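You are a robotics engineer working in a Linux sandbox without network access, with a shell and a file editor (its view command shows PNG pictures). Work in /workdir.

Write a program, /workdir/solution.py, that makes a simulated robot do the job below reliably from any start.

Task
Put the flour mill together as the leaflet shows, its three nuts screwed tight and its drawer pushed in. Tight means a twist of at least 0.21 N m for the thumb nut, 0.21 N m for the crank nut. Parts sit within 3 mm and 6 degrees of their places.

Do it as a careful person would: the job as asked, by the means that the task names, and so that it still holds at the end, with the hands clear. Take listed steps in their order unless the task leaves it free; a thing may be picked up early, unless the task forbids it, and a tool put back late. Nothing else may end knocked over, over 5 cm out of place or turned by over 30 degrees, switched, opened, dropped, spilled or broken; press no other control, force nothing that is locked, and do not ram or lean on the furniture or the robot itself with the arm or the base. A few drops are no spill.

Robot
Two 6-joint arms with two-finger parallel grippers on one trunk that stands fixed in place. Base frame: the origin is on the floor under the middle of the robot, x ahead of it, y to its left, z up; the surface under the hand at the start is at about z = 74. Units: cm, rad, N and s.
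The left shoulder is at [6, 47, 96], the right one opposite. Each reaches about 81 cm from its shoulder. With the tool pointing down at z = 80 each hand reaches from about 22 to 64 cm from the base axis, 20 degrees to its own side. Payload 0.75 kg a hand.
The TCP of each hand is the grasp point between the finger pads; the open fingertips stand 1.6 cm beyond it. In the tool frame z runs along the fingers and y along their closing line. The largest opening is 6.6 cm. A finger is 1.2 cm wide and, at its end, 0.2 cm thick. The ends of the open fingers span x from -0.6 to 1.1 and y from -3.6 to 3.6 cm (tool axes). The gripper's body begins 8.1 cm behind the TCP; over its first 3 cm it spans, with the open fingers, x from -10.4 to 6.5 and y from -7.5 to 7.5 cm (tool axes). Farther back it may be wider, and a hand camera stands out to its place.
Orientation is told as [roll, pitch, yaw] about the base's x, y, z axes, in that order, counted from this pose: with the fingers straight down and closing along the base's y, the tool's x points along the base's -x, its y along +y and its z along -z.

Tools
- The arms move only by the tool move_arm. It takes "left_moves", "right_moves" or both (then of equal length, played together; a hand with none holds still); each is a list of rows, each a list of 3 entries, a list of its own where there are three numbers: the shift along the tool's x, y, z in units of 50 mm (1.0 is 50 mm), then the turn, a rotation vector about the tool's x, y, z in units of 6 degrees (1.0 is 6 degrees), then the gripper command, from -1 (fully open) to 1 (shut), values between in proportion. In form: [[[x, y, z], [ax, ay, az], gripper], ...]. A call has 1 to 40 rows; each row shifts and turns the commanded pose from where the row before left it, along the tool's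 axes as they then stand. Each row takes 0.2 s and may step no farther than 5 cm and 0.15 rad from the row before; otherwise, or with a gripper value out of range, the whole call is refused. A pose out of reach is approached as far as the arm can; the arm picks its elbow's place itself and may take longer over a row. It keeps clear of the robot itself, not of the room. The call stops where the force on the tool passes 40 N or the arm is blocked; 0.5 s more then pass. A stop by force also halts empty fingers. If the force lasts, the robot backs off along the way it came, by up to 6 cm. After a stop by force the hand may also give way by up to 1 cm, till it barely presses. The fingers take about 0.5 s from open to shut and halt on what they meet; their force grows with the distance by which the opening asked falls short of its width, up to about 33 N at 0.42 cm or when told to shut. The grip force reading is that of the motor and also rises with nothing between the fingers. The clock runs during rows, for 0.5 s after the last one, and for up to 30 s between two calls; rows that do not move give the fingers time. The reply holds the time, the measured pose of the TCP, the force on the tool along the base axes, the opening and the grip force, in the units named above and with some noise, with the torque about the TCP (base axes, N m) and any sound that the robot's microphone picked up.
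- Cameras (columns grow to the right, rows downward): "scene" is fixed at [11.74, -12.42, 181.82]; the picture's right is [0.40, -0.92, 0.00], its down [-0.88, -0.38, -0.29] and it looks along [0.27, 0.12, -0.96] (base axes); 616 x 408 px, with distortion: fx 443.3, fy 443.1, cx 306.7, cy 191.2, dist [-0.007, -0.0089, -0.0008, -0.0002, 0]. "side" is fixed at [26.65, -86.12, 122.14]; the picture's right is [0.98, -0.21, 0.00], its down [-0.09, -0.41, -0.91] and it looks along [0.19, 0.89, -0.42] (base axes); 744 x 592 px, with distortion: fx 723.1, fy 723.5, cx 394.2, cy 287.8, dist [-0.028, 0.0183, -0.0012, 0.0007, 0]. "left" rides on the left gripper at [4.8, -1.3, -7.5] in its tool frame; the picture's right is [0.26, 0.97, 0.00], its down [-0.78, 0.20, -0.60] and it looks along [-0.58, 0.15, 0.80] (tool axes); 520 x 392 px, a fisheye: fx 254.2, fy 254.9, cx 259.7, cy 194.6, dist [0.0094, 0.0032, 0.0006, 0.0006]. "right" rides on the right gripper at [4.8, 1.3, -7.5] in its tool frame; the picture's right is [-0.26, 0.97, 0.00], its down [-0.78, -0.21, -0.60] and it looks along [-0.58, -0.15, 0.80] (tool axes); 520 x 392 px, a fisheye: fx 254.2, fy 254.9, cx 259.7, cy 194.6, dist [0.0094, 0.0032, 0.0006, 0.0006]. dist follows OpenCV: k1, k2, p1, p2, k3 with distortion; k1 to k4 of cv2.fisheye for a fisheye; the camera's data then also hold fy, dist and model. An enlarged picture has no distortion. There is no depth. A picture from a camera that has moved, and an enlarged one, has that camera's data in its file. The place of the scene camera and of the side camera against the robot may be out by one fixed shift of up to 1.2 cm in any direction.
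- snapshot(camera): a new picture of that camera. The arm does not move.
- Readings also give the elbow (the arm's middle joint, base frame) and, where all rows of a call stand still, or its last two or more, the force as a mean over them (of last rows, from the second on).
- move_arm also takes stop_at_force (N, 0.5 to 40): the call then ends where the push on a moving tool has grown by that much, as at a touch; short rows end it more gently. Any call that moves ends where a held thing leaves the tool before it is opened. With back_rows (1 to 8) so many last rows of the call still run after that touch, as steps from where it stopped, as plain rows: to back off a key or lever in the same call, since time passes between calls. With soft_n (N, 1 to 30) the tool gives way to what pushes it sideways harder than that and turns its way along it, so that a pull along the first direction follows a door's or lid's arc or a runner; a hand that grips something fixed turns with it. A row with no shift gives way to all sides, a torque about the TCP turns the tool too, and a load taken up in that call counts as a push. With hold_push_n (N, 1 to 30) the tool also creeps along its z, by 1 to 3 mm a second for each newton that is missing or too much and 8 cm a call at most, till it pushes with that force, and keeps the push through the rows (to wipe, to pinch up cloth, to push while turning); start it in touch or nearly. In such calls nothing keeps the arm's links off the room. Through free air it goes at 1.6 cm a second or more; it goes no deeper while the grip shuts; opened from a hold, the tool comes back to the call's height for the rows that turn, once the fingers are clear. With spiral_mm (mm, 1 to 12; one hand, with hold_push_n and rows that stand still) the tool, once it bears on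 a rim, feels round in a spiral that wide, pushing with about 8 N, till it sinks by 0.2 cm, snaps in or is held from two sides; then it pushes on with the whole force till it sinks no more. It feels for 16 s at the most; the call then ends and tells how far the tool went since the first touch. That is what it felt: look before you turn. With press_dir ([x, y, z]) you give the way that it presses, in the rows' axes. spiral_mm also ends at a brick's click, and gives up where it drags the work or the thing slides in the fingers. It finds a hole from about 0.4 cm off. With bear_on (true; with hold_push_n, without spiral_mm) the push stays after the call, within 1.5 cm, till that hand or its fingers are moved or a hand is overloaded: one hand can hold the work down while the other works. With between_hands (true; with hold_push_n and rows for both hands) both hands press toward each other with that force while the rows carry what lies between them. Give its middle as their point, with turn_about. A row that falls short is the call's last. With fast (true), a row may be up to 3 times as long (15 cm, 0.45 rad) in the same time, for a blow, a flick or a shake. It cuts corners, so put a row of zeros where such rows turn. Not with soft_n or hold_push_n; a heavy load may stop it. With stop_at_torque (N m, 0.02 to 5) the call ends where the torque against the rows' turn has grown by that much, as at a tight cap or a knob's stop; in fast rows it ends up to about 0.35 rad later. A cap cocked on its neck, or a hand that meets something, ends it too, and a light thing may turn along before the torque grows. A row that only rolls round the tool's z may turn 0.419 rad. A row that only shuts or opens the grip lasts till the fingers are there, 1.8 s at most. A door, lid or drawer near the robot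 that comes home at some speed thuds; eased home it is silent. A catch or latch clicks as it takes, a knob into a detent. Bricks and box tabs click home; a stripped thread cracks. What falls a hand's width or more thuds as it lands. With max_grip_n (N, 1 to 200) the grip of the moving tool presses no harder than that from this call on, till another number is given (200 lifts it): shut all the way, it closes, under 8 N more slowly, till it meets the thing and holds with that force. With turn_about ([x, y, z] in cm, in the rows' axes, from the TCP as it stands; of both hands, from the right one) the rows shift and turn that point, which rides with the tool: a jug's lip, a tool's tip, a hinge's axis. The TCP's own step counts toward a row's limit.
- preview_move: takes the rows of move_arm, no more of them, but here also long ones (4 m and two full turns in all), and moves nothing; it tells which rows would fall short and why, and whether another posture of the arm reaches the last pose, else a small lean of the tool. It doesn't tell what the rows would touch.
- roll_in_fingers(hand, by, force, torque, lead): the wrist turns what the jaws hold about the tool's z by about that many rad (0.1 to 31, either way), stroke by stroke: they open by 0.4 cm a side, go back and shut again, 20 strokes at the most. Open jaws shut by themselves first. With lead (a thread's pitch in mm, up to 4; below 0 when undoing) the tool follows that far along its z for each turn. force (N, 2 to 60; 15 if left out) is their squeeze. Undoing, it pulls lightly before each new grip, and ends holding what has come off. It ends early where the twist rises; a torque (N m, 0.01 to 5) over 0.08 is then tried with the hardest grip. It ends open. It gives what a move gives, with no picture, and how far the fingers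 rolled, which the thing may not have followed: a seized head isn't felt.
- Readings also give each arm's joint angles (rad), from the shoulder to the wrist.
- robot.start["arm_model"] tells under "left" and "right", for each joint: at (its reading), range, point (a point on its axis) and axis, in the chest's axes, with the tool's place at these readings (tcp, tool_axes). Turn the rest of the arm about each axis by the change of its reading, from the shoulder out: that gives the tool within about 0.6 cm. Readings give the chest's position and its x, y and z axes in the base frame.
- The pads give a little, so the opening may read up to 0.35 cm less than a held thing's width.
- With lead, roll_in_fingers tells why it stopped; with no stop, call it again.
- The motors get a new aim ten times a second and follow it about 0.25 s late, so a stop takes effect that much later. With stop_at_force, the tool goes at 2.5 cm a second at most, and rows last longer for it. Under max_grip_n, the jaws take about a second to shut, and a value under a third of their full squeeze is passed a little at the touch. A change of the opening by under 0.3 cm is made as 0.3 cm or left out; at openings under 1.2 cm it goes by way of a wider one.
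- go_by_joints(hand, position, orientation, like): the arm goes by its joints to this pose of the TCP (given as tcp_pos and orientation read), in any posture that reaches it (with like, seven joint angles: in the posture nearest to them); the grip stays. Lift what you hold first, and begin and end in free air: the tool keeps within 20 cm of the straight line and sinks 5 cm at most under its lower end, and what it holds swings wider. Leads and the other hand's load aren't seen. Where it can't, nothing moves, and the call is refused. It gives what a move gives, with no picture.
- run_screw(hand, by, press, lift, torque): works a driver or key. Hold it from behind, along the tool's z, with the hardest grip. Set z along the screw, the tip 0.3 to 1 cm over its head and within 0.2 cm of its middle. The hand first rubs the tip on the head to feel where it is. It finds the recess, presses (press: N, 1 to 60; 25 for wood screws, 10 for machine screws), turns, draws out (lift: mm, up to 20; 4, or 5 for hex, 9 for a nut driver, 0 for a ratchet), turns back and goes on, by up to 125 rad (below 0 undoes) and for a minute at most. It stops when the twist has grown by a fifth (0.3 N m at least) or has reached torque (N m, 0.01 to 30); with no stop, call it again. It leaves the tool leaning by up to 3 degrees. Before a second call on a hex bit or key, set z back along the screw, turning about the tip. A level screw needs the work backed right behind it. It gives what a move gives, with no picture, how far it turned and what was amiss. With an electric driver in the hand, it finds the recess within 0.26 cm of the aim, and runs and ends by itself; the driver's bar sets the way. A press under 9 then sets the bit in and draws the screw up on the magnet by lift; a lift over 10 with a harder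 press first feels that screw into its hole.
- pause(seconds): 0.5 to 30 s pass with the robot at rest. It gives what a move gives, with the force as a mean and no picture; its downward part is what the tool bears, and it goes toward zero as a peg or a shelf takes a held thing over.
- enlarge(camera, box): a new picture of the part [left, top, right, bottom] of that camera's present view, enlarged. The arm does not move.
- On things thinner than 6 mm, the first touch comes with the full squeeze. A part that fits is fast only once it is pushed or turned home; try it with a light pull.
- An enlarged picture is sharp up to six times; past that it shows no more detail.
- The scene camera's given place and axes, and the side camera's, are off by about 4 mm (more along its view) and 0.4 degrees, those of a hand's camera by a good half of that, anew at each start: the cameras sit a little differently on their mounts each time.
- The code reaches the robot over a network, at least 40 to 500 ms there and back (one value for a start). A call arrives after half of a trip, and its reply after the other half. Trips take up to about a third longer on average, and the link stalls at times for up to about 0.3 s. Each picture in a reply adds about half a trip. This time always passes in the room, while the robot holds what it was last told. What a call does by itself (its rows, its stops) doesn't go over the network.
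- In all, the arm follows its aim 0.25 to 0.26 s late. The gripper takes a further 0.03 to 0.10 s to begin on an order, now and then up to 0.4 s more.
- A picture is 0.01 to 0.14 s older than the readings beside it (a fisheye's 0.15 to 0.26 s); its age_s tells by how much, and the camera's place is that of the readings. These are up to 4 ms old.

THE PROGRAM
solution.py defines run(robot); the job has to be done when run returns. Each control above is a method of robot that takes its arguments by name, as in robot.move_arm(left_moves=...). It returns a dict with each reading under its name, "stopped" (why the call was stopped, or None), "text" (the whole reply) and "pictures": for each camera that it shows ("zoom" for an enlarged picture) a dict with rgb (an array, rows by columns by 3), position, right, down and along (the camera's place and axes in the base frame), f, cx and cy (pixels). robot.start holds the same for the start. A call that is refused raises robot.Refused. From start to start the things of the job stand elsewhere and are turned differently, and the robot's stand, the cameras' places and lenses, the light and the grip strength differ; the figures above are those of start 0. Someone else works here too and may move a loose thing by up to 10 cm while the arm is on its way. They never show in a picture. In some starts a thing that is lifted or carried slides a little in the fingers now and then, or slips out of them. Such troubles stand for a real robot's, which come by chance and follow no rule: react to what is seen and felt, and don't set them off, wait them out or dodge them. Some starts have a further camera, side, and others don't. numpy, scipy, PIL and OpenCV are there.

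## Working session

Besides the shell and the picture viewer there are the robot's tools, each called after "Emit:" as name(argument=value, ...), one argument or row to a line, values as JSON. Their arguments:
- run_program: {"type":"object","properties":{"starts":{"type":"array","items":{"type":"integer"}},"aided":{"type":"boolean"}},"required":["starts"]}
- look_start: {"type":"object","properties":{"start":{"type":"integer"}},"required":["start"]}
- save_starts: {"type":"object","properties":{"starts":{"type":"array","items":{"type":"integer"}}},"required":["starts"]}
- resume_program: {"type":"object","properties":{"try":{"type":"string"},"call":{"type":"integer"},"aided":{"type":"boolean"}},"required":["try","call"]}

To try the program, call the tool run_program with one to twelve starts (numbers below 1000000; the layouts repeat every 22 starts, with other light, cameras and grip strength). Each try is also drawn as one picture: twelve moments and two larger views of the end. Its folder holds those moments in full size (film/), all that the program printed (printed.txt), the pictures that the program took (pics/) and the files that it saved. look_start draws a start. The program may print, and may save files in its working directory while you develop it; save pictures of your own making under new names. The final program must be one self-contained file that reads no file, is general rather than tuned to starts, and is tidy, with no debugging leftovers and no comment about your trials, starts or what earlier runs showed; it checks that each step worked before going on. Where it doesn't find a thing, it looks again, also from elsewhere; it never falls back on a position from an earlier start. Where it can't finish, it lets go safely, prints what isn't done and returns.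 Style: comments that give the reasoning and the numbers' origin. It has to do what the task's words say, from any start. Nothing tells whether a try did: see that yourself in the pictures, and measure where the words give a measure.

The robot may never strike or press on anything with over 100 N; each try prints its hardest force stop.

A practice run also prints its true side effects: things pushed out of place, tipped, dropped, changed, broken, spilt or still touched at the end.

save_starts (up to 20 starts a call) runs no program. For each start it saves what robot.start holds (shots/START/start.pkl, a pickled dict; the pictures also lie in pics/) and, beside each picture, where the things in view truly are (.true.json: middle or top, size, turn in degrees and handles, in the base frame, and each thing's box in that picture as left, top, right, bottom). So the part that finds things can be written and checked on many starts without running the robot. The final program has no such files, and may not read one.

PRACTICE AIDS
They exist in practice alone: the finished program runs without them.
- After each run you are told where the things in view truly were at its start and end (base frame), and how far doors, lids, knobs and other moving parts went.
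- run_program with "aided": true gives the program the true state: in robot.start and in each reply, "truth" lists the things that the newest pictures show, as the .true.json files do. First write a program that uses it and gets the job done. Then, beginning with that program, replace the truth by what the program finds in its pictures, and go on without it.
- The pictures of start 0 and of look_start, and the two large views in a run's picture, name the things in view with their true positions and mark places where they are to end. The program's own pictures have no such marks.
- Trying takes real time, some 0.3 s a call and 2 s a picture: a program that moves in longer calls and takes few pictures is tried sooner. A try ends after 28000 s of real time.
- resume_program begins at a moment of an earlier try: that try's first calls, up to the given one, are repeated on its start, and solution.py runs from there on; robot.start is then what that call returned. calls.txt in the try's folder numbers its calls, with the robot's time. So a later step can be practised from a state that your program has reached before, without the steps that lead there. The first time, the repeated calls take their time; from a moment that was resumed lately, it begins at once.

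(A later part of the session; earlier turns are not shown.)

```bash
cd /workdir; cat src/50_arm.py src/70_paths.py
```

```text
# ---------------------------------------------------------------------------
# An arm. Its angles here are: waist (azimuth), upper arm (from the vertical),
# elbow's bend, forearm's roll, wrist's bend and the tool's roll.
# ---------------------------------------------------------------------------

# Links, the upper arm's crook and the joints' ranges are those of robot.start["arm_model"].
LINKS, CROOK = np.array([30.585, 30.0, 19.973]), 0.197
# Elbow and wrist keep a little bent: stretched out they could not take up the sag.
LEAST = np.array([-2.9, -1.5, 0.25, -2.9, 0.25, -2.95])
MOST = np.array([2.9, 1.38, 2.8, 2.9, 2.13, 2.95])
# A joint stops short of its aim by its sag and its friction (rad, and rad per N m of weight).
SAG = np.array([0, 2.03, 1.65, 8.0, 2.0, 0]) / 1000
STICK = np.array([2.5, 4.6, 3.5, 2.3, 3.0, 2.3]) / 1000
STICK_BY_LOAD = np.array([0, 1.0, 0.55, 0, 0, 0]) / 1000
STIFFNESS = np.array([43, 265, 227, 10.4, 37, 10.4])       # N m per rad, from how the tool yields
# The hidden error: joint offsets, flex under weight, link lengths, shoulder, tool, and a rest
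# that changes with the posture.
HIDDEN = np.concatenate([np.array([1.2, 0.8, 0.8, 2.5, 2.5, 3.0]) * DEG, [0.0005, 0.002, 0.005], [0.15, 0.15],
                         sigmas(0.4, 0.3), sigmas(0.04, 0.12), sigmas(0.07, 0.15)])


LATTICE = np.array(list(itertools.product(range(-3, 4), repeat=3)), float)


def turn_y(a):
    c, s = math.cos(a), math.sin(a)
    return np.array([[c, 0, s], [0, 1, 0], [-s, 0, c]])


def turn_z(a):
    c, s = math.cos(a), math.sin(a)
    return np.array([[c, -s, 0], [s, c, 0], [0, 0, 1]])


def chain(q, links=LINKS):
    """Seen from the shoulder: the tool's pose, and a point on each joint and its axis."""
    waist = turn_z(q[0])
    forearm = waist @ turn_y(q[1] + q[2])
    rolled = forearm @ turn_z(q[3])
    R = rolled @ turn_y(q[4]) @ turn_z(q[5])
    elbow = links[0] * (waist @ turn_y(q[1]))[:, 2]
    wrist = elbow + links[1] * forearm[:, 2]
    return (pose(wrist + links[2] * R[:, 2], R), np.array([0 * UP, 0 * UP, elbow, wrist, wrist, wrist]),
            np.array([UP, waist[:, 1], waist[:, 1], forearm[:, 2], rolled[:, 1], R[:, 2]]))


def unchain(T, links=LINKS):
    """The angles for a pose seen from the shoulder, and how far it lies out of reach."""
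    x, y, z = T[:3, 3] - links[2] * T[:3, 2]
    span = math.sqrt(x * x + y * y + z * z)
    bend = math.acos(min(1.0, max(-1.0, (span ** 2 - links[0] ** 2 - links[1] ** 2) / (2 * links[0] * links[1]))))
    upper = math.atan2(math.hypot(x, y), z) - math.atan2(links[1] * math.sin(bend), links[0] + links[1] * math.cos(bend))
    waist = math.atan2(y, x)
    R = (turn_z(waist) @ turn_y(upper + bend)).T @ T[:3, :3]
    q = [waist, upper, bend, math.atan2(R[1, 2], R[0, 2]), math.atan2(math.hypot(R[0, 2], R[1, 2]), R[2, 2]),
         math.atan2(R[2, 1], -R[2, 0])]
    return np.array(q), max(0.0, span - links[0] - links[1])


def joint_slopes(q, point=(0, 0, 0)):
    """How each joint moves a point of the tool and turns the tool, in the room's axes."""
    T, points, axes = chain(q)
    return np.concatenate([np.cross(axes, apply(T, point) - points).T, axes.T])


def weight_torques(q):
    """N m on each joint from upper arm, forearm and hand, taken as three point masses (kg)."""
    T, points, axes = chain(q)
    torques = np.zeros(6)
    for mass, place, n in ((0.93, 0.74 * points[2], 2), (1.14, 0.47 * points[2] + 0.53 * points[3], 4),
                           (0.96, apply(T, (-2, 0, -10)), 6)):
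        lever = place - points[:n]
        torques[:n] += 0.0981 * mass * (lever[:, 0] * axes[:n, 1] - lever[:, 1] * axes[:n, 0])
    return torques


def play(q):
    """The least and the most by which the commands can lead the joints without moving them."""
    torques = weight_torques(q)
    friction = STICK + STICK_BY_LOAD * np.abs(torques)
    return -SAG * torques - friction, -SAG * torques + friction


def link_mesh(q):
    """Upper arm and forearm as square beams, seen from the shoulder."""
    _, points, axes = chain(q)
    mesh = Mesh()
    for a, b in ((points[1], points[2]), (points[2], points[3])):
        across = np.array([axes[1], np.cross(unit(b - a), axes[1])])
        mesh.hull([end + 4 * np.array(corner) @ across for end in (a, b + 4 * unit(b - a))
                   for corner in itertools.product((-1, 1), repeat=2)])
    return mesh


class Arm:
    """Knows where its tool truly is, and drives it there in spite of sag and friction."""

    def __init__(self, robot, belief, side):
        self.robot, self.belief, self.side = robot, belief, side
        self.sign = 1 if side == "left" else -1
        self.shoulder = np.array([6.0, 47.0 * self.sign, 96.0])
        self.hidden = np.zeros(len(HIDDEN))
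        self.index = belief.add(self, HIDDEN)
        self.q = None
        self.take(robot.start)
        self.aim = self.q.copy()          # the angles that the motors aim at, as far as they can be told
        self.opening = WIDEST
        self.held = None
        self.moving = False
        self.palm = palm_mesh(-1.3 * self.sign)
        self.palm_cloud = self.palm.cloud(0.8)

    # --- what is known

    def take(self, reply):
        self.reply = reply
        self.gap = reply[self.side + "_finger_gap"]
        self.read(pose(reply[self.side + "_tcp_pos"], from_rpy(reply[self.side + "_orientation"])))

    def read(self, told):
        q = unchain(shifted(told, -self.shoulder))[0]
        if self.q is not None:  # the farther the arm goes, the less of the unexplained error stays
            keep = math.exp(-norm(q - self.q) ** 1.5 / 0.5)
            rest, cov = self.index[-6:], self.belief.cov
            self.hidden[-6:] *= keep
            cov[rest] *= keep
            cov[:, rest] *= keep
            cov[rest, rest] += (1 - keep ** 2) * HIDDEN[-6:] ** 2
        self.q, self._pose = q, None

    def nudge(self, change):
        self.hidden += change
        self._pose = None

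    def loosen(self, spread):
        self.belief.cov[self.index[-6:], self.index[-6:]] += np.square(spread)

    def _errors(self, q):
        h = self.hidden
        bent = h[:6].copy()
        bent[[1, 2, 4]] += h[6:9] * (weight_torques(q)[[1, 2, 4]] - (9, 5, 0))
        return bent, LINKS + (h[9], h[10], 0), pose(self.shoulder) @ twist(h[11:17]), twist(h[17:23] + h[23:])

    def pose_at(self, q):
        bent, links, shoulder, tool = self._errors(q)
        return shoulder @ chain(q + bent, links)[0] @ tool

    @property
    def pose(self):
        if self._pose is None:
            self._pose = self.pose_at(self.q)
        return self._pose

    def slopes(self):
        T, points, _ = chain(self.q + self.hidden[:6])
        back = T[:3, :3].T
        joints = np.kron(np.eye(2), back) @ joint_slopes(self.q + self.hidden[:6])
        links = np.pad(back @ unit([points[2], points[3] - points[2]]).T, ((0, 3), (0, 0)))
        J = np.zeros((6, len(self.belief.cov)))
        J[:, self.index] = np.hstack([joints, joints[:, [1, 2, 4]] * (weight_torques(self.q)[[1, 2, 4]] - (9, 5, 0)),
                                      links, adjoint(inverse(T)), np.eye(6), np.eye(6)])
        return J

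    def angles_for(self, T, slack=0.0):
        """The readings at which the tool truly has this pose, or None if they are out of range."""
        q = unchain(shifted(T, -self.shoulder))[0]
        bent, links, shoulder, tool = self._errors(q)
        q, beyond = unchain(inverse(shoulder) @ T @ inverse(tool), links)
        q = q - self._errors(q - bent)[0]
        return None if beyond or (q < LEAST - slack).any() or (q > MOST + slack).any() else q

    def need(self, T):
        q = self.angles_for(T, 0.09)
        if q is None:
            raise Trouble(f"a pose is out of the {self.side} arm's reach")
        return q

    # --- moving

    def row(self, shift=(0, 0, 0), turn=(0, 0, 0)):
        return [[float(v) / 5 for v in shift], [float(v) / (6 * DEG) for v in turn],
                float(np.clip(1 - 2 * self.opening / WIDEST, -1, 1))]

    def rows_to(self, aims):
        rows, here = [], chain(self.aim)[0]
        for aim in aims:
            goal = chain(aim)[0]
            whole = untwist(inverse(here) @ goal)
            for left in range(int(max(norm(whole[:3]) / 4.8, norm(whole[3:]) / 0.145)) + 1, 0, -1):
                step = between(here, goal, 1 / left)
                rows.append(self.row(*untwist(inverse(here) @ step).reshape(2, 3)))
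                here = step
        self.aim = np.array(aims[-1])
        return rows

    def aims_for(self, path):
        """The commands that bring the joints along these angles; a joint that is to stay keeps its own."""
        aims, aim, before = [], self.aim, self.q
        for q in path:
            least, most = play(q)
            aim, before = np.where(q > before, q + most, np.where(q < before, q + least, aim)), q
            aims.append(aim)
        return aims

    def send(self, rows, **options):
        self.moving = True
        for first in range(0, len(rows), 40):
            self.take(self.robot.move_arm(**{self.side + "_moves": rows[first:first + 40]}, **options))
            why = self.reply["stopped"]
            if why:
                self.rest()
                raise Trouble(f"the {self.side} arm was stopped: {why}")

    def settle(self):
        """A picture is up to 0.26 s older than its readings, so the arm has to have stood for that long."""
        if self.moving:
            self.moving = False
            self.take(self.robot.pause(seconds=0.5))
            self.loosen(sigmas(0.02, 0.05))

    def learn(self, before, expected, share):
        """In free air, joints that end elsewhere than expected tell where their motors truly aim."""
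        self.aim = self.aim + share * (expected != before) * (self.q - expected)
        self.aim = np.clip(self.aim, *(self.q + edge for edge in play(self.q)))

    def follow(self, path, free=True, push=None, point=(0, 0, 0)):
        """Go along a list of angles, and push with this force (N, in the room's axes) at a point of the tool."""
        before, aims = self.q, self.aims_for(path)
        if push is not None:
            aims = [aim + push @ joint_slopes(q, point)[:3] / 100 / STIFFNESS for aim, q in zip(aims, path)]
        self.send(self.rows_to(aims))
        if free:
            self.learn(before, path[-1], 0.9)

    def rest(self):
        """Command the pose at which the arm stands, after a call that left its command unknown."""
        self.aim = self.q + np.mean(play(self.q), 0)
        T = shifted(chain(self.aim)[0], self.shoulder)
        a = self.aim * (-self.sign, 1, 1, -self.sign, 1, -self.sign)
        self.take(self.robot.go_by_joints(hand=self.side, position=T[:3, 3].tolist(), orientation=to_rpy(T),
                                          like=[a[0], a[1] - CROOK, 0.0, a[2] + CROOK, a[3], a[4], a[5]]))

    def line(self, goal, step=1.0, start=None):
        """The angles along the straight way to a pose, `step` cm to a row."""
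        start = self.pose if start is None else start
        whole = untwist(inverse(start) @ goal)
        n = int(max(norm(whole[:3]) / step, norm(whole[3:]) / (0.05 * step))) + 1
        return [self.need(between(start, goal, k / n)) for k in range(1, n + 1)]

    def miss(self, goal, point):
        """How far a point of the tool, and the tool's axes, are from the goal; in the room's axes."""
        return np.concatenate([apply(goal, point) - apply(self.pose, point),
                               rot_vector(goal[:3, :3] @ self.pose[:3, :3].T)])

    def shift_rows(self, steps):
        """Rows that shift the command by these steps in the room, and do not turn it."""
        T = chain(self.aim)[0]
        self.aim = unchain(shifted(T, np.sum(steps, 0)))[0]
        return [self.row(step @ T[:3, :3]) for step in np.asarray(steps, float)]

    def inch(self, way, point, free=True):
        """Move a point of the tool a short way, to about 0.3 mm.

        The robot takes turns of the tool in steps of 0.01 rad, which throws the joints off by a
        millimetre or two. So this only shifts the command, by what the joints' friction calls for.
        Returns how far the point has stayed behind.
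        """
        before, start = self.q, apply(self.pose, point)
        least, most = play(before)
        J = joint_slopes(before, point)[:3]
        by_shift = np.linalg.inv(joint_slopes(self.aim))[:, :3]
        best = np.array(way, float)
        for reach in (0.25, 0.12, 0.06, 0.03, 0.012):
            trials = best + reach * LATTICE
            aims = self.aim + trials @ by_shift.T
            ends = np.clip(before, aims - most, aims - least)
            cost = (np.square(((ends - before) @ J.T - way) * (1, 1, 0.35)).sum(1)
                    + 0.002 * np.square(trials - way).sum(1))
            best, expected = trials[cost.argmin()], ends[cost.argmin()]
        n = int(norm(best) / 0.4) + 1
        self.send(self.shift_rows([best / n] * n))
        if free:
            self.learn(before, expected, 0.6)
        return start + J @ (expected - before) - apply(self.pose, point)

    def grip(self, opening, **options):
        self.opening = min(opening, WIDEST)
        self.send([self.row()] * 2, **options)
# ---------------------------------------------------------------------------
# Keeping clear
# ---------------------------------------------------------------------------

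def link_spine(arm, q):
    """Points along forearm and wrist; the links lie within LINK_RADIUS of them."""
    T, points, _ = chain(q)
    return arm.shoulder + np.concatenate([np.linspace(points[2], points[3], 9), [apply(T, (0, 0, -17))]])


LINK_RADIUS = 4.2


class Space:
    """What one arm must keep clear of, as things stand now."""

    def __init__(self, world, arm, without=()):
        self.arm = arm
        clouds = [apply(t.pose, t.cloud) for t in world.things if t.known and t.parent is not arm and t not in without]
        other = world.other(arm)
        if other not in without:
            clouds += [apply(other.pose, other.palm_cloud), apply(other.pose, finger_cloud(round(other.gap, 1))),
                       (link_spine(other, other.q)[:, None] + LINK_RADIUS * BALL).reshape(-1, 3)]
        self.tree = cKDTree(np.concatenate(clouds + [[(0, 0, 0)]]))

    def room(self, points, most=4.0):
        return min(most, float(self.tree.query(points, distance_upper_bound=most)[0].min()))

    def hand_room(self, T, q, gap, load=None, most=4.0, low=0.0):
        """The least distance from the arm, and from its load (points in the tool's axes), to anything.

        Fingertips that are meant to go near what a part stands on are counted as `low` higher.
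        """
        body = apply(T, self.arm.palm_cloud)
        fingers = finger_cloud(round(gap, 1))
        rest = apply(T, fingers) + np.outer(np.clip(1 + fingers[:, 2] / 1.5, 0, 1), low * UP)
        if load is not None:
            rest = np.concatenate([rest, apply(T, load)])
        return min(self.room(np.concatenate([body, rest]), most), body[:, 2].min() - TABLE,
                   self.room(link_spine(self.arm, q), most + LINK_RADIUS) - LINK_RADIUS,
                   2 * (rest[:, 2].min() - TABLE) + 0.5)


BALL = unit([v for v in itertools.product((-1, 0, 1), repeat=3) if any(v)])


def joint_line(a, b):
    """Angles from a to b, in rows that move the tool by 3 cm and 0.13 rad at most."""
    J = joint_slopes((a + b) / 2) @ (b - a)
    n = int(max(norm(J[:3]) / 3.0, norm(J[3:]) / 0.13, np.abs(b - a).max() / 0.13)) + 1
    return list(np.linspace(a, b, n + 1)[1:])


def ways_out(arm, space, T, gap, load):
    """Straight ways up, or back along the fingers and up, that lose no room: (length, list of angles)."""
    first = arm.angles_for(T, 0.15)
    if first is None:
        first = arm.q
    least = space.hand_room(T, first, gap, load)
    ways = [(0.0, [first], least)]
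    inward = unit((arm.shoulder - T[:3, 3]) * (1, 1, 0))
    for direction, after in ((UP, UP), (UP, unit(UP + inward)), (-T[:3, 2], UP), (-T[:3, 2], unit(UP + inward))):
        path, here = [first], T
        for k in range(1, 15):
            here = shifted(here, 2.0 * (direction if k <= 3 else after))
            q = arm.angles_for(here, 0.05)
            room = space.hand_room(here, q, gap, load) if q is not None else -1
            if room < min(least - 0.25, 1.5) or room < 0.15:
                break
            path = path + [q]
            if k % 2 == 0 or k == 1:
                ways.append((2.0 * k, path, room))
    return ways


def route(world, arm, goal):
    """Angles that lead the arm and its load to the goal with room to spare."""
    space = Space(world, arm)
    load = apply(arm.held.local, arm.held.cloud) if arm.held else None
    arm.need(goal)
    outs, ins = (ways_out(arm, space, T, arm.gap, load) for T in (arm.pose, goal))
    pairs = sorted(itertools.product(outs, ins), key=lambda pair: pair[0][0] + pair[1][0])

    def clear(path, least):
        order = sorted(range(len(path)), key=lambda k: abs(k - len(path) / 2) % 4)
        return all(space.hand_room(arm.pose_at(path[k]), path[k], arm.gap, load, least + 0.1) >= least for k in order)

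    for least, over in ((2.0, False), (2.0, True), (1.0, False), (1.0, True), (0.4, False)):
        for (_, out, room_a), (_, into, room_b) in pairs:
            if min(room_a, room_b) < least:
                continue
            middle = joint_line(out[-1], into[-1])
            if over:  # by way of a posture that is drawn in and up
                via = (out[-1] + into[-1]) / 2 + (0, -0.5, 0.15, 0, 0, 0)
                middle = joint_line(out[-1], via) + joint_line(via, into[-1])
            if clear(middle, least):
                return out[1:] + middle + into[-2::-1]
    raise Trouble(f"no clear way for the {arm.side} arm")


def travel(world, arm, goal):
    """Go to a pose in free air; the last stretch is slowed, so that the arm ends as in a short move."""
    path = route(world, arm, goal)
    before = path[-2] if len(path) > 1 else arm.q
    arm.follow(path[:-1] + [before + share * (path[-1] - before) for share in (0.55, 0.85, 1)])


def rest_pose(arm):
    """Drawn in at the arm's own side: clear of the other arm, and of the scene camera's view of the table."""
    return pose((23, 50 * arm.sign, 108), tool_axes(0.2 * arm.sign, 0))


def park(world, *arms):
    for arm in sorted(arms, key=lambda arm: -arm.pose[2, 3]):
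        if norm(arm.pose[:3, 3] - rest_pose(arm)[:3, 3]) > 4:
            travel(world, arm, rest_pose(arm))
```

```bash
cd /workdir; cat src/75_parts.py src/80_hands.py src/82_plan.py
```

```text
# ---------------------------------------------------------------------------
# The parts, and how they are held
# ---------------------------------------------------------------------------

def pinches(spot, tilts, headings=range(0, 360, 15)):
    """Holds across a part, the fingers' lowest corner level with `spot`: {name: (tool's pose, toll)}.

    A tilted hand reaches farther, and its camera sees the part's foot; the best tilt comes first.
    The more it is tilted, the farther ahead the corner goes, or a round part would be squeezed out.
    """
    holds = {}
    for heading, tilt in itertools.product(headings, tilts):
        R = tool_axes(heading * DEG, tilt * DEG)
        corner = apply(flat(*spot, heading * DEG), (tilt / 70 - 0.49, 0, 0))
        holds[heading, tilt] = pose(corner - R @ CORNER, R), 0.15 * tilts.index(tilt)
    return holds


def wall_pinches():
    """The hopper is too wide for the hand: one finger goes inside its funnel, along the wall's slope."""
    holds = {}
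    for roll, swing in itertools.product((90, -90), (0, 20, -20)):
        R = tool_axes(0, 35.5 * DEG, roll * DEG) @ rot((0, swing * DEG, 0))
        holds[roll, swing] = pose((-3.28, 0, 3.4) - R @ (PAD_X, 0, TIP), R), abs(swing) / 50
    return holds


# fold: in how many turns a part looks the same; width: between the fingers.
Kind = collections.namedtuple("Kind", "mesh fold width holds")
ROUND = 24
KINDS = {
    "base": Kind(base_mesh, 1, 0, {}),
    "board": Kind(board_mesh, 2, 0, {}),
    "leaflet": Kind(leaflet_mesh, 1, 0, {}),
    "pusher": Kind(pusher_mesh, ROUND, 0, {}),
    "bushing": Kind(bushing_mesh, ROUND, 2.6, pinches((0, 0, 1.17), (35, 42, 25, 15), (0,))),
    "spindle": Kind(spindle_mesh, 4, 1.0, pinches((0, 0, 7.8), (42, 35, 50, 25))),
    "burr": Kind(burr_mesh, 4, 2.4, pinches((0, 0, 2.3), (35, 42, 48))),
    "housing": Kind(housing_mesh, 2, 5.8, pinches((0, 0, 2.6), (42, 35, 48))),
    "hopper": Kind(hopper_mesh, ROUND, 0.5, wall_pinches()),
    "spacer": Kind(spacer_mesh, ROUND, 1.6, pinches((0, 0, 6.1), (42, 35, 50, 25), (0,))),
    "bridge": Kind(bridge_mesh, 2, 3.0, pinches((0, 0, 0.1), (35, 25, 42, 15), (0,))),
    "crank": Kind(crank_mesh, 1, 1.3, pinches((2.3, 0, 1.0), (30, 36, 22, 42, 12), (0,))),
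    "thumb nut": Kind(thumb_nut_mesh, ROUND, 2.7, pinches((0.05, 0, 0.42), (35, 42, 25, 15), (0,))),
    "crank nut": Kind(crank_nut_mesh, ROUND, 2.9, pinches((0.05, 0, 1.3), (35, 42, 25, 15), (0,))),
    "drawer": Kind(drawer_mesh, 1, 5.8, pinches((0, -0.6, 2.9), (35, 25, 42, 12), (90, 270))),
}
HOVER = 6.0      # from this far back along the fingers the hand's camera has a part in the middle of its view


def hand_on(kind, hold):
    """The tool's pose in the axes of a part that it holds."""
    return KINDS[kind].holds[hold][0]


def open_for(kind):
    return min(KINDS[kind].width + 1.5, WIDEST)


def backed(T, by):
    return T @ pose((0, 0, -by))


def ease(arm, space, poses, gap):
    """How well the hand fares in these poses: 0 at best, None where it cannot be."""
    path = []
    for T in poses:
        path.append(arm.angles_for(T))
        if path[-1] is None:
            return None
    room = 2.0
    for T, q in zip(poses, path):
        room = min(room, space.hand_room(T, q, gap, most=2.0, low=1.0))
        if room < 0.45:
            return None
    q = np.array(path)
    strain = (max(0.0, 0.7 - q[:, 2].min()) * 3 + max(0.0, 0.7 - q[:, 4].min()) * 3
              + 0.2 * np.abs(q[:, 3]).max() ** 2 + 0.05 * np.abs(q[:, 5]).max() ** 2)
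    return -strain - (2.0 - room) ** 2 / 2


@functools.lru_cache(None)
def holds(kind):
    """The holds at which the hand is clear of the rest of the part."""
    own = cKDTree(KINDS[kind].mesh().cloud(0.3))
    hand = np.concatenate([finger_cloud(open_for(kind)), palm_mesh(1.3).cloud(0.8), palm_mesh(-1.3).cloud(0.8)])
    return [hold for hold in KINDS[kind].holds
            if own.query(apply(hand_on(kind, hold), hand), distance_upper_bound=1)[0].min() > 0.25]


def turns(fold):
    return [k * 2 * math.pi / fold for k in range(fold)]


def options(world, arm, thing, T, clear, fold=None):
    """For each hold, the best ease of it where the thing has the pose T, and the thing's turn for that.

    The hand has to come and go along its fingers, and to carry the thing along the shift `clear`.
    """
    space, found, tried = Space(world, arm, without=(thing, world.other(arm))), {}, {}
    for hold, turn in itertools.product(holds(thing.kind), turns(fold or KINDS[thing.kind].fold)):
        hand = spun(T, turn) @ hand_on(thing.kind, hold)
        key = tuple(np.round(hand[:3].ravel(), 3))
        if key not in tried:
            poses = [hand, backed(hand, HOVER / 2), backed(hand, HOVER), shifted(hand, clear / 2), shifted(hand, clear)]
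            tried[key] = ease(arm, space, poses, open_for(thing.kind))
        if tried[key] is not None:
            found[hold] = max(found.get(hold, (-np.inf,)), (tried[key] - KINDS[thing.kind].holds[hold][1], turn))
    return found
# ---------------------------------------------------------------------------
# Taking a part, and putting it in its place
# ---------------------------------------------------------------------------

# By how much a part may have moved unseen, a little or much: in the fingers, or over the table.
SLID = (sigmas(0.12, 2), sigmas(0.5, 8))
PUSHED = (sigmas((0.3, 0.3, 0.01), (0.05, 0.05, 4)), sigmas((1.5, 1.5, 0.01), (0.05, 0.05, 15)))
PAD = (PAD_X, 0, TIP)
LIFT = 3.0 * UP      # frees a part from its peg or hole on the board


def slips(arm):
    """The ways in which a held part may have slid: most readily it pivots about the line between the pads."""
    A = adjoint(inverse(arm.held.local) @ pose(PAD))
    return (SLID[0], A @ np.diag(sigmas((0.1, 0.03, 0.1), (1.5, 8, 1.5)) ** 2) @ A.T, SLID[1])


def survey(world, arm):
    """The hand camera's whole view. The things in it tell where the hand truly is."""
    picture = world.shoot(arm.side)
    near = [t for t in world.things if t.known and t.parent is None and norm(t.pose[:3, 3] - arm.pose[:3, 3]) < 34]
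    return {t: world.see(picture, t, PUSHED[:1]) for t in sorted(near, key=lambda t: -t.mesh.radius)}


def confirm(world, arm, thing, border=0.8):
    """Have a close look at a thing that the hand is about to touch."""
    if not world.look(arm.side, thing, PUSHED if thing.parent is None else SLID, border):
        thing.known = False
        raise Trouble(f"the {thing.kind} is not where it was")


def close_in(arm, goal, within=0.1):
    for _ in range(4):
        way = arm.miss(goal, PAD)[:3]
        if norm(way) < within:
            break
        arm.inch(way, PAD)


def reach_for(world, arm, thing, hand, opening):
    """Bring the open fingers around a thing; `hand` is the tool's pose in its axes."""
    arm.grip(opening)
    travel(world, arm, backed(thing.pose @ hand, HOVER))
    survey(world, arm)
    confirm(world, arm, thing, 1.5)
    arm.follow(arm.line(backed(thing.pose @ hand, 2.0)))
    confirm(world, arm, thing)
    arm.follow(arm.line(backed(thing.pose @ hand, 0.6), 0.5))
    close_in(arm, thing.pose @ hand)


def has_width(arm, width):
    """The pads give, so the opening may read up to 0.35 cm less than the width."""
    return -0.38 < arm.gap - width < 0.3


def shut_on(arm, thing, width):
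    opening = arm.opening
    arm.grip(0)
    if not has_width(arm, width):
        arm.grip(opening)
        raise Trouble(f"the fingers missed the {thing.kind}")


def pick(world, arm, thing, hold, lift=LIFT):
    reach_for(world, arm, thing, hand_on(thing.kind, hold), open_for(thing.kind))
    shut_on(arm, thing, KINDS[thing.kind].width)
    thing.hang_on(arm)
    thing.loosen(SLID[0])
    arm.held = thing
    arm.follow(arm.line(shifted(arm.pose, lift), 0.6), free=False)
    if not world.look(arm.side, thing, slips(arm)):
        raise Trouble(f"the {thing.kind} is not seen in the hand")


def withdraw(arm, opening):
    arm.grip(opening)
    arm.follow(arm.line(backed(arm.pose, 3.0), 0.6), free=False)


def let_go(world, arm, parent):
    """Open the fingers and draw them back; True if the part is then seen."""
    thing, arm.held = arm.held, None
    thing.hang_on(parent)
    thing.loosen(SLID[0])
    withdraw(arm, open_for(thing.kind))
    return world.look(arm.side, thing, SLID)


class Way:
    """The straight way on which a held part comes to its seat, a pose in the base's axes.

    Heights are counted from the seat along the z of `axes`, which is up for all but the drawer.
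    """

    def __init__(self, world, arm, seat, axes=np.eye(4)):
        self.world, self.arm, self.held, self.seat, self.axes = world, arm, arm.held, seat, axes
        self.aside = np.zeros(3)

    @property
    def frame(self):
        return self.world.base.pose @ self.seat @ self.axes

    def part_at(self, height, aside=0.0):
        x, y, turn = self.aside + aside
        return self.frame @ flat(x, y, height, turn) @ inverse(self.axes)

    def hand_at(self, height, aside=0.0):
        return self.part_at(height, aside) @ inverse(self.held.local)

    @property
    def offset(self):
        return untwist(inverse(self.part_at(0) @ self.axes) @ self.held.pose @ self.axes)

    @property
    def height(self):
        return self.offset[2]

    def is_open(self, *heights):
        """Whether the hand, as it holds the part now, can be at these heights."""
        space = Space(self.world, self.arm)
        poses = [self.hand_at(height) for height in heights]
        path = [self.arm.angles_for(T, 0.05) for T in poses]
        return all(q is not None and space.hand_room(T, q, self.arm.gap, low=1.0) > 0.3 for T, q in zip(poses, path))

    def along(self, path, free=False, push=0.0):
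        self.arm.follow(path, free, -push * self.frame[:3, 2], self.held.local[:3, 3])

    def go(self, height, free=False, push=0.0):
        self.along(self.arm.line(self.hand_at(height), 0.6), free, push)

    def inch(self, height, free=False):
        if norm(self.offset[3:]) > 1.0 * DEG:  # shifts alone let the hand's tilt drift
            return self.go(height, free)
        self.arm.inch(self.part_at(height)[:3, 3] - self.held.pose[:3, 3], self.held.local[:3, 3], free)

    def sink(self, low, step, most):
        """Lower the part to this height, pushing with up to `most` N; False where it is held up."""
        push = 0.0
        while self.height > low + 0.1:
            before = self.height
            goal = max(before - step, low - 0.15)
            if push or before - goal > 0.5:
                self.go(goal, push=push)
            else:
                self.inch(goal)
            note('      sink %.2f -> %.2f push %.0f' % (before, goal, push), self.offset[:3], self.offset[3:] / DEG, self.arm.reply[self.arm.side + "_ft_force"])
            if before - self.height < 0.3 * (before - goal):
                if push >= most:
                    return False
                push += 1.5
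        return True

    def wiggle(self, reach, turn):
        """Rub the part about on what holds it up; True if it has sunk."""
        before, t = self.height, np.linspace(0, 2 * math.pi, 25)[1:]
        asides = np.c_[reach * np.sin(3 * t), reach * np.sin(4 * t), turn * np.sin(2 * t)]
        self.along([self.arm.need(self.hand_at(before - 0.1, aside)) for aside in asides], push=2.0)
        note('      wiggle', self.offset[:3], self.offset[3:] / DEG)
        return self.height < before - 0.2

    def sight(self, gate):
        """Look at the held part and at the mill, near where they meet."""
        world, held = self.world, self.held
        spots = np.concatenate([apply(held.pose, held.cloud[::5]),
                                apply(self.part_at(gate), block((-1, 1), (-1, 1), (-1, 0)))])
        picture = world.shoot(self.arm.side, spots, 0.6)
        held.loosen(sigmas(0.02, 0.3))
        if not world.see(picture, held, slips(self.arm)):
            raise Trouble(f"the {held.kind} is not seen in the hand")
        world.see(picture, world.base, PUSHED[:1])
        for thing in world.all("spindle"):
            if thing.parent is world.base:
                world.see(picture, thing)

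    def approach(self, gate):
        """Come from anywhere to 1 cm before the first narrow place."""
        world, arm = self.world, self.arm
        travel(world, arm, self.hand_at(gate + 2.5))
        if not survey(world, arm).get(world.base):
            confirm(world, arm, world.base)
        self.sight(gate)
        self.go(gate + 1.0, free=True)


# Where a part is held up again and again, the aim is moved about by a little (cm, cm, rad).
DITHER = [(0, 0, 0), (0.07, 0, 0.05), (-0.07, 0, -0.05), (0, 0.07, 0), (0, -0.07, 0.09), (0.14, 0, -0.09),
          (-0.14, 0, 0), (0, 0.14, 0.05), (0, -0.14, -0.05)]


def edge_down(way, gate, free):
    """Look from just above a narrow place, and close in on it."""
    way.sight(gate)
    for _ in range(2):
        if way.height > gate + 0.4:
            way.inch(max(way.height - 0.35, gate + 0.2), free)
            note('      over', way.offset[:3], way.offset[3:] / DEG)


def work_down(way, low, step, most):
    """Lower the part to this height. Where it is held up: wiggle it, or lift it, look and try again."""
    for aside in DITHER:
        if way.sink(low, step, most) or way.wiggle(0.15, 0.07) and way.sink(low, step, most):
            way.aside = np.zeros(3)
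            return
        stop, way.aside = way.height, np.array(aside)
        note('   blocked at', stop)
        way.go(stop + 1.2)
        way.go(stop + 0.8)
        edge_down(way, stop, False)
    raise Trouble(f"the {way.held.kind} does not go on")


def pass_gates(way, gates):
    """Bring the part through its gates, the heights at which its foot meets a narrow place."""
    for gate in gates:
        if way.height > gate - 0.3:
            note('  gate', gate)
            work_down(way, gate + 0.9, 1.5, 6.0)
            edge_down(way, gate, gate == gates[0] and way.height > gate + 0.5)
            work_down(way, gate - 0.3, 0.3, 1.5)
# ---------------------------------------------------------------------------
# Which arm, and which hold
# ---------------------------------------------------------------------------

Plan = collections.namedtuple("Plan", "ease arm hold here there")   # here, there: the part's turns


def best_plan(here, there):
    """From each arm's options at two places, the best way from the one to the other, or None."""
    plans = [Plan(here[arm][hold][0] + there[arm][hold][0], arm, hold, here[arm][hold][1], there[arm][hold][1])
             for arm in here for hold in here[arm] if hold in there[arm]]
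    return max(plans, key=lambda plan: plan.ease, default=None)


def both(world, thing, T, clear=LIFT, fold=None):
    return {arm: options(world, arm, thing, T, clear, fold) for arm in world.arms}


def take(world, thing, plan, lift=LIFT):
    park(world, world.other(plan.arm))
    thing.relabel(plan.here)
    note('  take', thing.kind, plan.arm.side, plan.hold, round(plan.ease, 2), round(plan.here / DEG), round(plan.there / DEG))
    pick(world, plan.arm, thing, plan.hold, lift)


def free_places(world, thing, keep_off=()):
    """Upright poses on the bare table with room for the fingers, the nearest to both arms first."""
    others = [apply(t.pose, t.cloud) for t in world.things if t.known and t is not thing] + list(keep_off)
    taken = cKDTree(np.concatenate(others)[:, :2])
    fold = KINDS[thing.kind].fold
    yaws = [0.0] if fold == ROUND else np.arange(0, 360 / fold, 30) * DEG
    places = []
    for x, y in sorted(itertools.product(np.arange(28, 56, 3.0), np.arange(-42, 43, 3.0)),
                       key=lambda spot: math.hypot(spot[0] - 34, 0.6 * spot[1])):
        for yaw in yaws:
            T = flat(x, y, TABLE, yaw) @ pose(-thing.mesh.middle * (1, 1, 0))
            points = apply(T, thing.cloud[::4])[:, :2]
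            if world.on_table(points) and taken.query(points, distance_upper_bound=3)[0].min() > 2.5:
                places.append(T)
    return places


def put_down(world, arm, place):
    """Set the held part on the table, feeling for it."""
    thing, way = arm.held, Way(world, arm, inverse(world.base.pose) @ place)
    travel(world, arm, way.hand_at(2.0))
    survey(world, arm)
    world.look(arm.side, thing, slips(arm))
    way.go(0.7, free=True)
    way.sink(-0.6, 0.3, 0.0)
    let_go(world, arm, None)
    thing.reset(None, flat(*thing.pose[:2, 3], TABLE, yaw_of(thing.pose)), PUSHED[0])
    confirm(world, arm, thing)


def set_aside(world, thing, there=None, keep_off=()):
    """Move a part to a free place from which it can go on with one of the options `there`."""
    here, found = both(world, thing, thing.pose), []
    places = free_places(world, thing, keep_off)
    for place in places[::max(1, len(places) * len(holds(thing.kind)) * KINDS[thing.kind].fold // 6000)]:
        midway = both(world, thing, place)
        first, second = best_plan(here, midway), best_plan(midway, there or midway)
        if first and second:
            found.append((first.ease + second.ease, first, place))
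            if len(found) == 12:
                break
    if not found:
        raise Trouble(f"no hand can get at the {thing.kind}")
    _, plan, place = max(found, key=lambda choice: choice[0])
    note('  aside', thing.kind, place[:2, 3], round(yaw_of(place) / DEG))
    take(world, thing, plan)
    put_down(world, plan.arm, spun(place, plan.there))


def fetch(world, thing, goal, clear, fold=None):
    """Pick the part up in a hold that also suits its goal. Returns the arm, and the part's turn there.

    A part that lies the wrong way, or by the wrong arm, is first set down elsewhere.
    """
    there = both(world, thing, goal, clear, fold)
    if not any(there.values()):
        raise Trouble(f"no hand can reach the {thing.kind}'s place")
    for _ in range(3):
        plan = best_plan(both(world, thing, thing.pose), there)
        if plan:
            take(world, thing, plan)
            return plan.arm, plan.there
        set_aside(world, thing, there)
    raise Trouble(f"no hand can take the {thing.kind} to its place")
```

```bash
cd /workdir; cat src/85_nuts.py src/87_crank.py src/88_base.py
```

```text
# ---------------------------------------------------------------------------
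# Nuts. The hand cannot stand upright over the mill, which is too far away for
# that; so it stays tilted and swings about the thread's axis, stroke by stroke.
# ---------------------------------------------------------------------------

SWING_STEP = 7.5 * DEG
PITCH = 0.1          # of an M6 thread
Swing = collections.namedtuple("Swing", "merit hand first last")


def best_swing(world, arm, nut, without=()):
    """The best clockwise stroke, of 45 to 135 degrees, on a nut that sits on its thread; or None."""
    space, n = Space(world, arm, without=(nut,) + tuple(without)), round(2 * math.pi / SWING_STEP)
    axis = world.base.pose @ flat(*nut.local[:3, 3])
    swings = []
    for hand, toll in KINDS[nut.kind].holds.values():
        eases = [ease(arm, space, [raised(spun(axis, k * SWING_STEP) @ hand, by) for by in (0, -0.3)], open_for(nut.kind))
                 for k in range(n)]
        for first, length in itertools.product(range(n), range(6, 19)):
            run = [eases[(first - k) % n] for k in range(length + 1)]
            if None not in run:
                swings.append(Swing(2 * math.log(length) + 0.5 * (min(run) + np.mean(run)) - toll,
                                    hand, first * SWING_STEP, (first - length) * SWING_STEP))
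    return max(swings, key=lambda swing: swing.merit, default=None)


def handiest(world, nut, without=()):
    """Each arm's best stroke on the nut with the other arm away, the best first: (arm, swing)."""
    swings = [(arm, best_swing(world, arm, nut, (world.other(arm), *without))) for arm in world.arms]
    swings = sorted([pair for pair in swings if pair[1]], key=lambda pair: -pair[1].merit)
    if not swings:
        raise Trouble(f"no hand can turn the {nut.kind}")
    return swings


class Spanner:
    """A hand at work on a nut whose seat is a pose in the base's axes."""

    def __init__(self, world, arm, nut, seat, swing):
        self.world, self.arm, self.nut, self.seat, self.hand = world, arm, nut, seat, swing.hand
        self.opening = open_for(nut.kind)
        # The twist is read about every 33 degrees, so that it is not always at the same spot of the nut's eight sides.
        self.marks = np.linspace(swing.first, swing.last, round((swing.first - swing.last) / (33 * DEG)) + 1)
        self.angle = swing.first

    @property
    def height(self):
        return self.nut.local[2, 3] - self.seat[2, 3]

    def hand_at(self, angle, by=0.0):
        return self.world.base.pose @ flat(*self.seat[:2, 3], self.nut.local[2, 3] + by, angle) @ self.hand

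    def swing(self, goal, by=0.0):
        """Returns the moment about the vertical (N m) at the end. Briskly, because a grip that slips creeps."""
        angles = np.linspace(self.angle, goal, int(abs(goal - self.angle) / 0.13) + 2)[1:]
        self.angle = goal
        self.arm.follow([self.arm.need(self.hand_at(angle, by)) for angle in angles], self.arm.opening > 0)
        return self.arm.reply[self.arm.side + "_moment"][2]

    def look(self):
        """The mill creeps over the table under the side loads of the strokes."""
        world, nut = self.world, self.nut
        world.base.loosen(sigmas((0.04, 0.04, 0), (0, 0, 0.3)))
        nut.loosen(sigmas((0, 0, 0.04), 0))
        picture = world.close_up(self.arm.side, nut, border=2.0)
        world.see(picture, world.base, PUSHED)
        if not world.see(picture, nut, (sigmas((0.01, 0.01, 0.3), 0.1),)):
            raise Trouble(f"the {nut.kind} is not seen on its thread")

    def stroke(self, marks):
        """Grip, turn through the marks, and yield the moment at each."""
        close_in(self.arm, self.hand_at(self.angle), 0.15)
        shut_on(self.arm, self.nut, KINDS[self.nut.kind].width)
        for mark in marks:
            turned = self.angle - mark
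            moment = self.swing(mark, -0.15)     # bearing down a little starts the thread
            self.nut.local = raised(self.nut.local, -min(PITCH * turned / (2 * math.pi), max(self.height, 0)))
            yield moment


def screw_down(world, arm, nut, seat, swing):
    """Run the nut down and tighten it, till the fingers feel well over the 0.21 N m that are asked for."""
    spanner = Spanner(world, arm, nut, seat, swing)
    marks = spanner.marks
    arm.grip(spanner.opening)
    travel(world, arm, backed(spanner.hand_at(marks[0]), 3.0))
    survey(world, arm)
    spanner.look()
    arm.follow(arm.line(spanner.hand_at(marks[0]), 0.6))
    # The joints' own friction shows in the moment; a stroke with open fingers tells how much of it.
    idle = np.array([spanner.swing(mark) for mark in marks[1:]])
    note('   swing', arm.side, marks / DEG, 'idle', idle)
    felt, turned, start = 0.0, 0.0, spanner.height
    for count in itertools.count():
        arm.grip(spanner.opening)
        spanner.swing(marks[0])
        near = spanner.height < 0.13
        if near or count % 2 == 0:
            spanner.look()
        if turned > (start - max(spanner.height, 0)) / PITCH * 2 * math.pi + 6 * math.pi:
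            raise Trouble(f"the {nut.kind} turns, but does not draw tight")
        turned += marks[0] - marks[-1]
        pieces = slice(None) if near else slice(-1, None)
        for moment, bias in zip(spanner.stroke(marks[1:][pieces]), idle[pieces]):
            # A reading is good to about 0.1 N m. It takes one of 0.45, or two of 0.33, or three of 0.29.
            felt += max(0.0, moment - bias - 0.2)
            note('   stroke', count, 'h %.2f gap %.2f twist %.2f' % (spanner.height, arm.gap, moment - bias))
            if felt >= 0.25:
                withdraw(arm, spanner.opening)
                spanner.look()
                if spanner.height > 0.15:
                    raise Trouble(f"the {nut.kind} binds above its seat")
                return
# ---------------------------------------------------------------------------
# The crank by its knob, and the drawer's last push
# ---------------------------------------------------------------------------

KNOB_WIDTH, KNOB_HOLDS = 2.6, pinches((CRANK_ARM, 0, 4.0), (35, 42, 25))


def arc(first, last, step=SWING_STEP):
    return np.linspace(first, last, int(abs(last - first) / step) + 2)


def crank_at(world, crank, angle):
    return world.base.pose @ flat(*crank.local[:3, 3], angle)


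def knob_strokes(world, arm, crank, goal):
    """For each hold on the knob, how far it takes the crank toward the goal: (merit, hand, angles)."""
    space, now = Space(world, arm, without=(crank, world.other(arm))), yaw_of(crank.local)
    short = wrap(goal - now)
    for (hand, toll), whole in itertools.product(KNOB_HOLDS.values(), (short, short - math.copysign(2 * math.pi, short))):
        start = crank_at(world, crank, now) @ hand
        eases, angles = [ease(arm, space, [start, backed(start, HOVER)], KNOB_WIDTH + 1.5)], [now]
        if eases[0] is None:
            continue
        for angle in arc(now, now + whole)[1:]:
            T = crank_at(world, crank, angle) @ hand
            eases.append(ease(arm, space, [T, backed(T, 3.0)], KNOB_WIDTH + 1.5))
            if eases[-1] is None or eases[-1] < -2.5:
                break
            angles.append(angle)
        left = abs(now + whole - angles[-1])
        if len(angles) > 1:
            yield min(eases[:len(angles)]) - toll - 2 * left - 3 * (left > 0.01), hand, angles


def grip_knob(world, arm, crank, hand):
    park(world, world.other(arm))
    reach_for(world, arm, crank, hand, KNOB_WIDTH + 1.5)
    shut_on(arm, crank, KNOB_WIDTH)


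def seat_crank(world, crank, angle, doubt):
    crank.reset(world.base, flat(0, 0, CRANK_FOOT, angle), sigmas(0.03, (0.4, 0.4, doubt)))


def turn_crank(world, crank, goal, within):
    """Swing the crank to this angle in the base's axes; the hand turns with it, so that nothing slips."""
    for _ in range(6):
        if abs(wrap(goal - yaw_of(crank.local))) < within:
            return
        strokes = [(stroke, arm) for arm in world.arms for stroke in knob_strokes(world, arm, crank, goal)]
        if not strokes:
            break
        (_, hand, angles), arm = max(strokes, key=lambda pair: pair[0][0])
        note('   crank', arm.side, round(angles[0] / DEG), round(angles[-1] / DEG))
        grip_knob(world, arm, crank, hand)
        angles = arc(angles[0] + wrap(yaw_of(crank.local) - angles[0]), angles[-1], 0.1)
        arm.follow([arm.need(crank_at(world, crank, angle) @ hand) for angle in angles[1:]], free=False)
        seat_crank(world, crank, angles[-1], 3)
        withdraw(arm, KNOB_WIDTH + 1.5)
        confirm(world, arm, crank)
    raise Trouble("the crank cannot be turned to its place")


def tighten_crank_nut(world, nut, seat):
    """The spindle would turn with the nut, so the other hand holds the crank meanwhile."""
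    crank, = world.all("crank")

    def side_of(arm):   # the end of the bridge that is nearer to this arm
        return 0.0 if apply(inverse(world.base.pose), arm.shoulder)[0] > 0 else math.pi

    # It saves a swing if the crank is held where it is to end.
    arm, _ = max(handiest(world, nut, (crank,)), key=lambda pair: pair[1].merit - 0.3 * side_of(world.other(pair[0])))
    holder = world.other(arm)
    turn_crank(world, crank, side_of(holder), 15 * DEG)
    # Steep holds reach over the nut, where the other hand has to be.
    strokes = [(merit + 2 * norm(apply(hand, (-10, 0, -9))[:2]) / CRANK_ARM, hand)
               for merit, hand, _ in knob_strokes(world, holder, crank, yaw_of(crank.local))]
    if not strokes:
        raise Trouble("no hand can hold the crank")
    grip_knob(world, holder, crank, max(strokes, key=lambda stroke: stroke[0])[1])
    try:
        swing = best_swing(world, arm, nut)
        if not swing:
            raise Trouble("there is no room to turn the crank nut")
        screw_down(world, arm, nut, seat, swing)
        park(world, arm)
    finally:
        withdraw(holder, KNOB_WIDTH + 1.5)
        seat_crank(world, crank, yaw_of(crank.local), 6)
    confirm(world, holder, crank)


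def push_drawer(world, drawer, seat):
    """Push the drawer home, with a fingertip on its front at either side of the knob."""
    plans = []
    for arm, tilt in itertools.product(world.arms, (42, 35, 48)):
        R = tool_axes(math.pi / 2, tilt * DEG)
        hand = pose((0, -3.81, 2.5) - R @ (FINGER[-1][1], 0, TIP), R)
        poses = [drawer.pose @ shifted(hand, (0, -1.0, 0)), world.base.pose @ seat @ shifted(hand, (0, -0.5, 0))]
        worth = ease(arm, Space(world, arm, without=(drawer, world.other(arm))), poses, 4.0)
        if worth is not None:
            plans.append((worth - 0.1 * norm(arm.pose[:3, 3] - poses[0][:3, 3]), arm, hand))
    if not plans:
        raise Trouble("no hand can push the drawer")
    _, arm, hand = max(plans, key=lambda plan: plan[0])
    park(world, world.other(arm))
    reach_for(world, arm, drawer, shifted(hand, (0, -1.0, 0)), 4.0)
    inward = world.base.pose[:3, 1]
    for push in (2.0, 5.0, 9.0):     # the mill itself slides at about 15 N
        home = world.base.pose @ seat @ hand
        arm.follow(arm.line(shifted(home, 0.2 * inward), 0.35), False, push * inward, PAD)
        arm.follow(arm.line(shifted(home, -2.0 * inward), 0.6), free=False)
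        drawer.reset(world.base, seat, sigmas(0.08, 0.6))
        picture = world.close_up(arm.side, drawer, border=2.0)
        world.see(picture, world.base, PUSHED[:1])
        seen = world.see(picture, drawer, (sigmas((0.4, 0.4, 0.05), 1), sigmas((1.5, 1.5, 0.05), 1)))
        note('   drawer', push, seen, drawer.local[:3, 3] - seat[:3, 3])
        if seen and drawer.local[1, 3] > seat[1, 3] - 0.15:
            return
    raise Trouble("the drawer does not go home")
# ---------------------------------------------------------------------------
# Moving the base. It is too heavy to lift, but slides when led by a stud.
# ---------------------------------------------------------------------------

STUD_HOLDS = pinches((0, 0, PLATE_TOP + 2.5), (42, 35, 50))
FOOT = np.array([(x, y, 0) for x in np.linspace(-8.5, 8.5, 18) for y in np.linspace(-6.2, 6.2, 13)])
RUN_IN = np.array([(x, y, 0) for x in np.linspace(-4, 4, 9) for y in np.linspace(-22, -7, 16)])  # the drawer's


def crowded(thing, points, room):
    """Whether the thing, as far as it is lower than the mill, comes this near to points on the table."""
    cloud = apply(thing.pose, thing.cloud)
    cloud = cloud[cloud[:, 2] < TABLE + 8]
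    return cKDTree(cloud[:, :2]).query(points[:, :2], distance_upper_bound=room)[0].min() < room


def awkwardness(world, T):
    """How badly the base stands at T: mostly the cm by which the work lies beyond easy reach."""
    def far(arm, x):
        return norm((apply(T, (x, 0, 0)) - arm.shoulder)[:2])

    # With the hand tilted, an arm works well up to 70 cm from its shoulder, and just manages 73.
    feeder = min(world.arms, key=lambda arm: norm(arm.shoulder - world.all("spindle")[0].pose[:3, 3]))
    over = sum(max(0.0, far(arm, 0) - 69.5) for arm in world.arms)
    over += max(0.0, far(feeder, -STUD_X) - 72.5, far(feeder, STUD_X) - 72.5)
    # The drawer has to be pushed away from a shoulder, over a clear table.
    facing = max(unit((T[:3, 3] - arm.shoulder) * (1, 1, 0)) @ T[:3, 1] for arm in world.arms)
    blocked = any(crowded(t, apply(T, RUN_IN), 1.0) for t in world.things if t.kind in ("board", "leaflet"))
    return over + 40 * max(0.0, 0.6 - facing) + 20 * blocked


def base_moves(T):
    """Shifts along the studs' line by the leading stud, and turns about one stud by the other: (stud, poses)."""
    for side in (-1, 1):
        for length in range(2, 13):
            yield side * STUD_X, [T @ pose((side * d, 0, 0)) for d in arc(0, length, 1.5)]
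        for angle in np.arange(30, 121, 15) * DEG:
            for turn in (angle, -angle):
                yield side * STUD_X, [T @ flat(-side * STUD_X, 0, 0, a) @ pose((side * STUD_X, 0, 0)) for a in arc(0, turn, 0.15)]


def stud_hold(world, stud, path, without):
    """The best (ease, arm, hand) to lead the base along. The pads would slip, so the stud has to go the way they close."""
    motion = unit(apply(inverse(path[0]) @ path[1], (stud, 0, 0)) - (stud, 0, 0))
    plans = []
    for arm in world.arms:
        now, later = (Space(world, arm, without=(world.other(arm), *without, *more)) for more in ((), (world.base,)))
        for hand, toll in STUD_HOLDS.values():
            hand = shifted(hand, (stud, 0, 0))
            if abs(hand[:3, 1] @ motion) > 0.85:
                eases = [ease(arm, now, [path[0] @ hand, backed(path[0] @ hand, HOVER)], 4.0),
                         ease(arm, later, [T @ hand for T in path] + [backed(path[-1] @ hand, 3.0)], 4.0)]
                if None not in eases:
                    plans.append((min(eases) - toll + 8 * (abs(hand[:3, 1] @ motion) - 1), arm, hand))
    return max(plans, key=lambda plan: plan[0], default=None)


def drag(world, arm, hand, path):
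    base = world.base
    park(world, world.other(arm))
    reach_for(world, arm, base, hand, 4.0)
    shut_on(arm, base, 0.65)
    start, push = base.pose @ inverse(path[0]), 4.0
    for before, after in zip(path, path[1:]):
        goal = start @ after @ hand
        forward = unit(apply(after @ hand, PAD) - apply(before @ hand, PAD))
        while True:
            arm.follow(arm.line(goal, 0.6), False, push * forward, PAD)
            behind = arm.miss(goal, PAD)[:3] @ forward
            note('   drag', round(push), round(behind, 2), arm.gap, arm.reply[arm.side + "_ft_force"])
            push += float(np.clip(3 * behind, -3, 4))
            if behind < 0.8:
                break
            if push > 30 or not has_width(arm, 0.65):
                raise Trouble("the base does not slide")
    arm.follow([arm.q], free=False)
    base.reset(None, flat(*(arm.pose @ inverse(hand))[:2, 3], TABLE, yaw_of(start @ path[-1])), PUSHED[1])
    withdraw(arm, 4.0)


def place_base(world):
    """Where the base stands too far off for one arm, or with its opening turned away, move it first."""
    base = world.base
    for _ in range(6):
        now, choices = awkwardness(world, base.pose), []
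        for stud, path in base_moves(base.pose):
            swept = np.concatenate([apply(T, FOOT) for T in path[1:]])
            # A move has to be worth its trouble, and the more so for each part that is in its way.
            gain = now - awkwardness(world, path[-1]) - 1.2 - 0.1 * len(path)
            if gain > 0 and world.on_table(apply(path[-1], FOOT)[:, :2]):
                inside = [t for t in world.things if t is not base and crowded(t, swept, 0.8)]
                if all(KINDS[t.kind].holds for t in inside):
                    choices.append((gain - 0.7 * len(inside), stud, path, inside, swept))
        for gain, stud, path, inside, swept in sorted(choices, key=lambda choice: -choice[0]):
            plan = stud_hold(world, stud, path, inside) if gain > 0 else None
            if plan:
                break
        else:
            return
        note('base move', round(now, 1), round(gain, 1), stud, path[-1][:2, 3], round(yaw_of(path[-1]) / DEG), [t.kind for t in inside], plan[1].side)
        if inside:
            set_aside(world, inside[0], keep_off=[swept])
        else:
            drag(world, plan[1], plan[2], path)
            park(world, plan[1])
            base.known = False
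            find_all(world)
```

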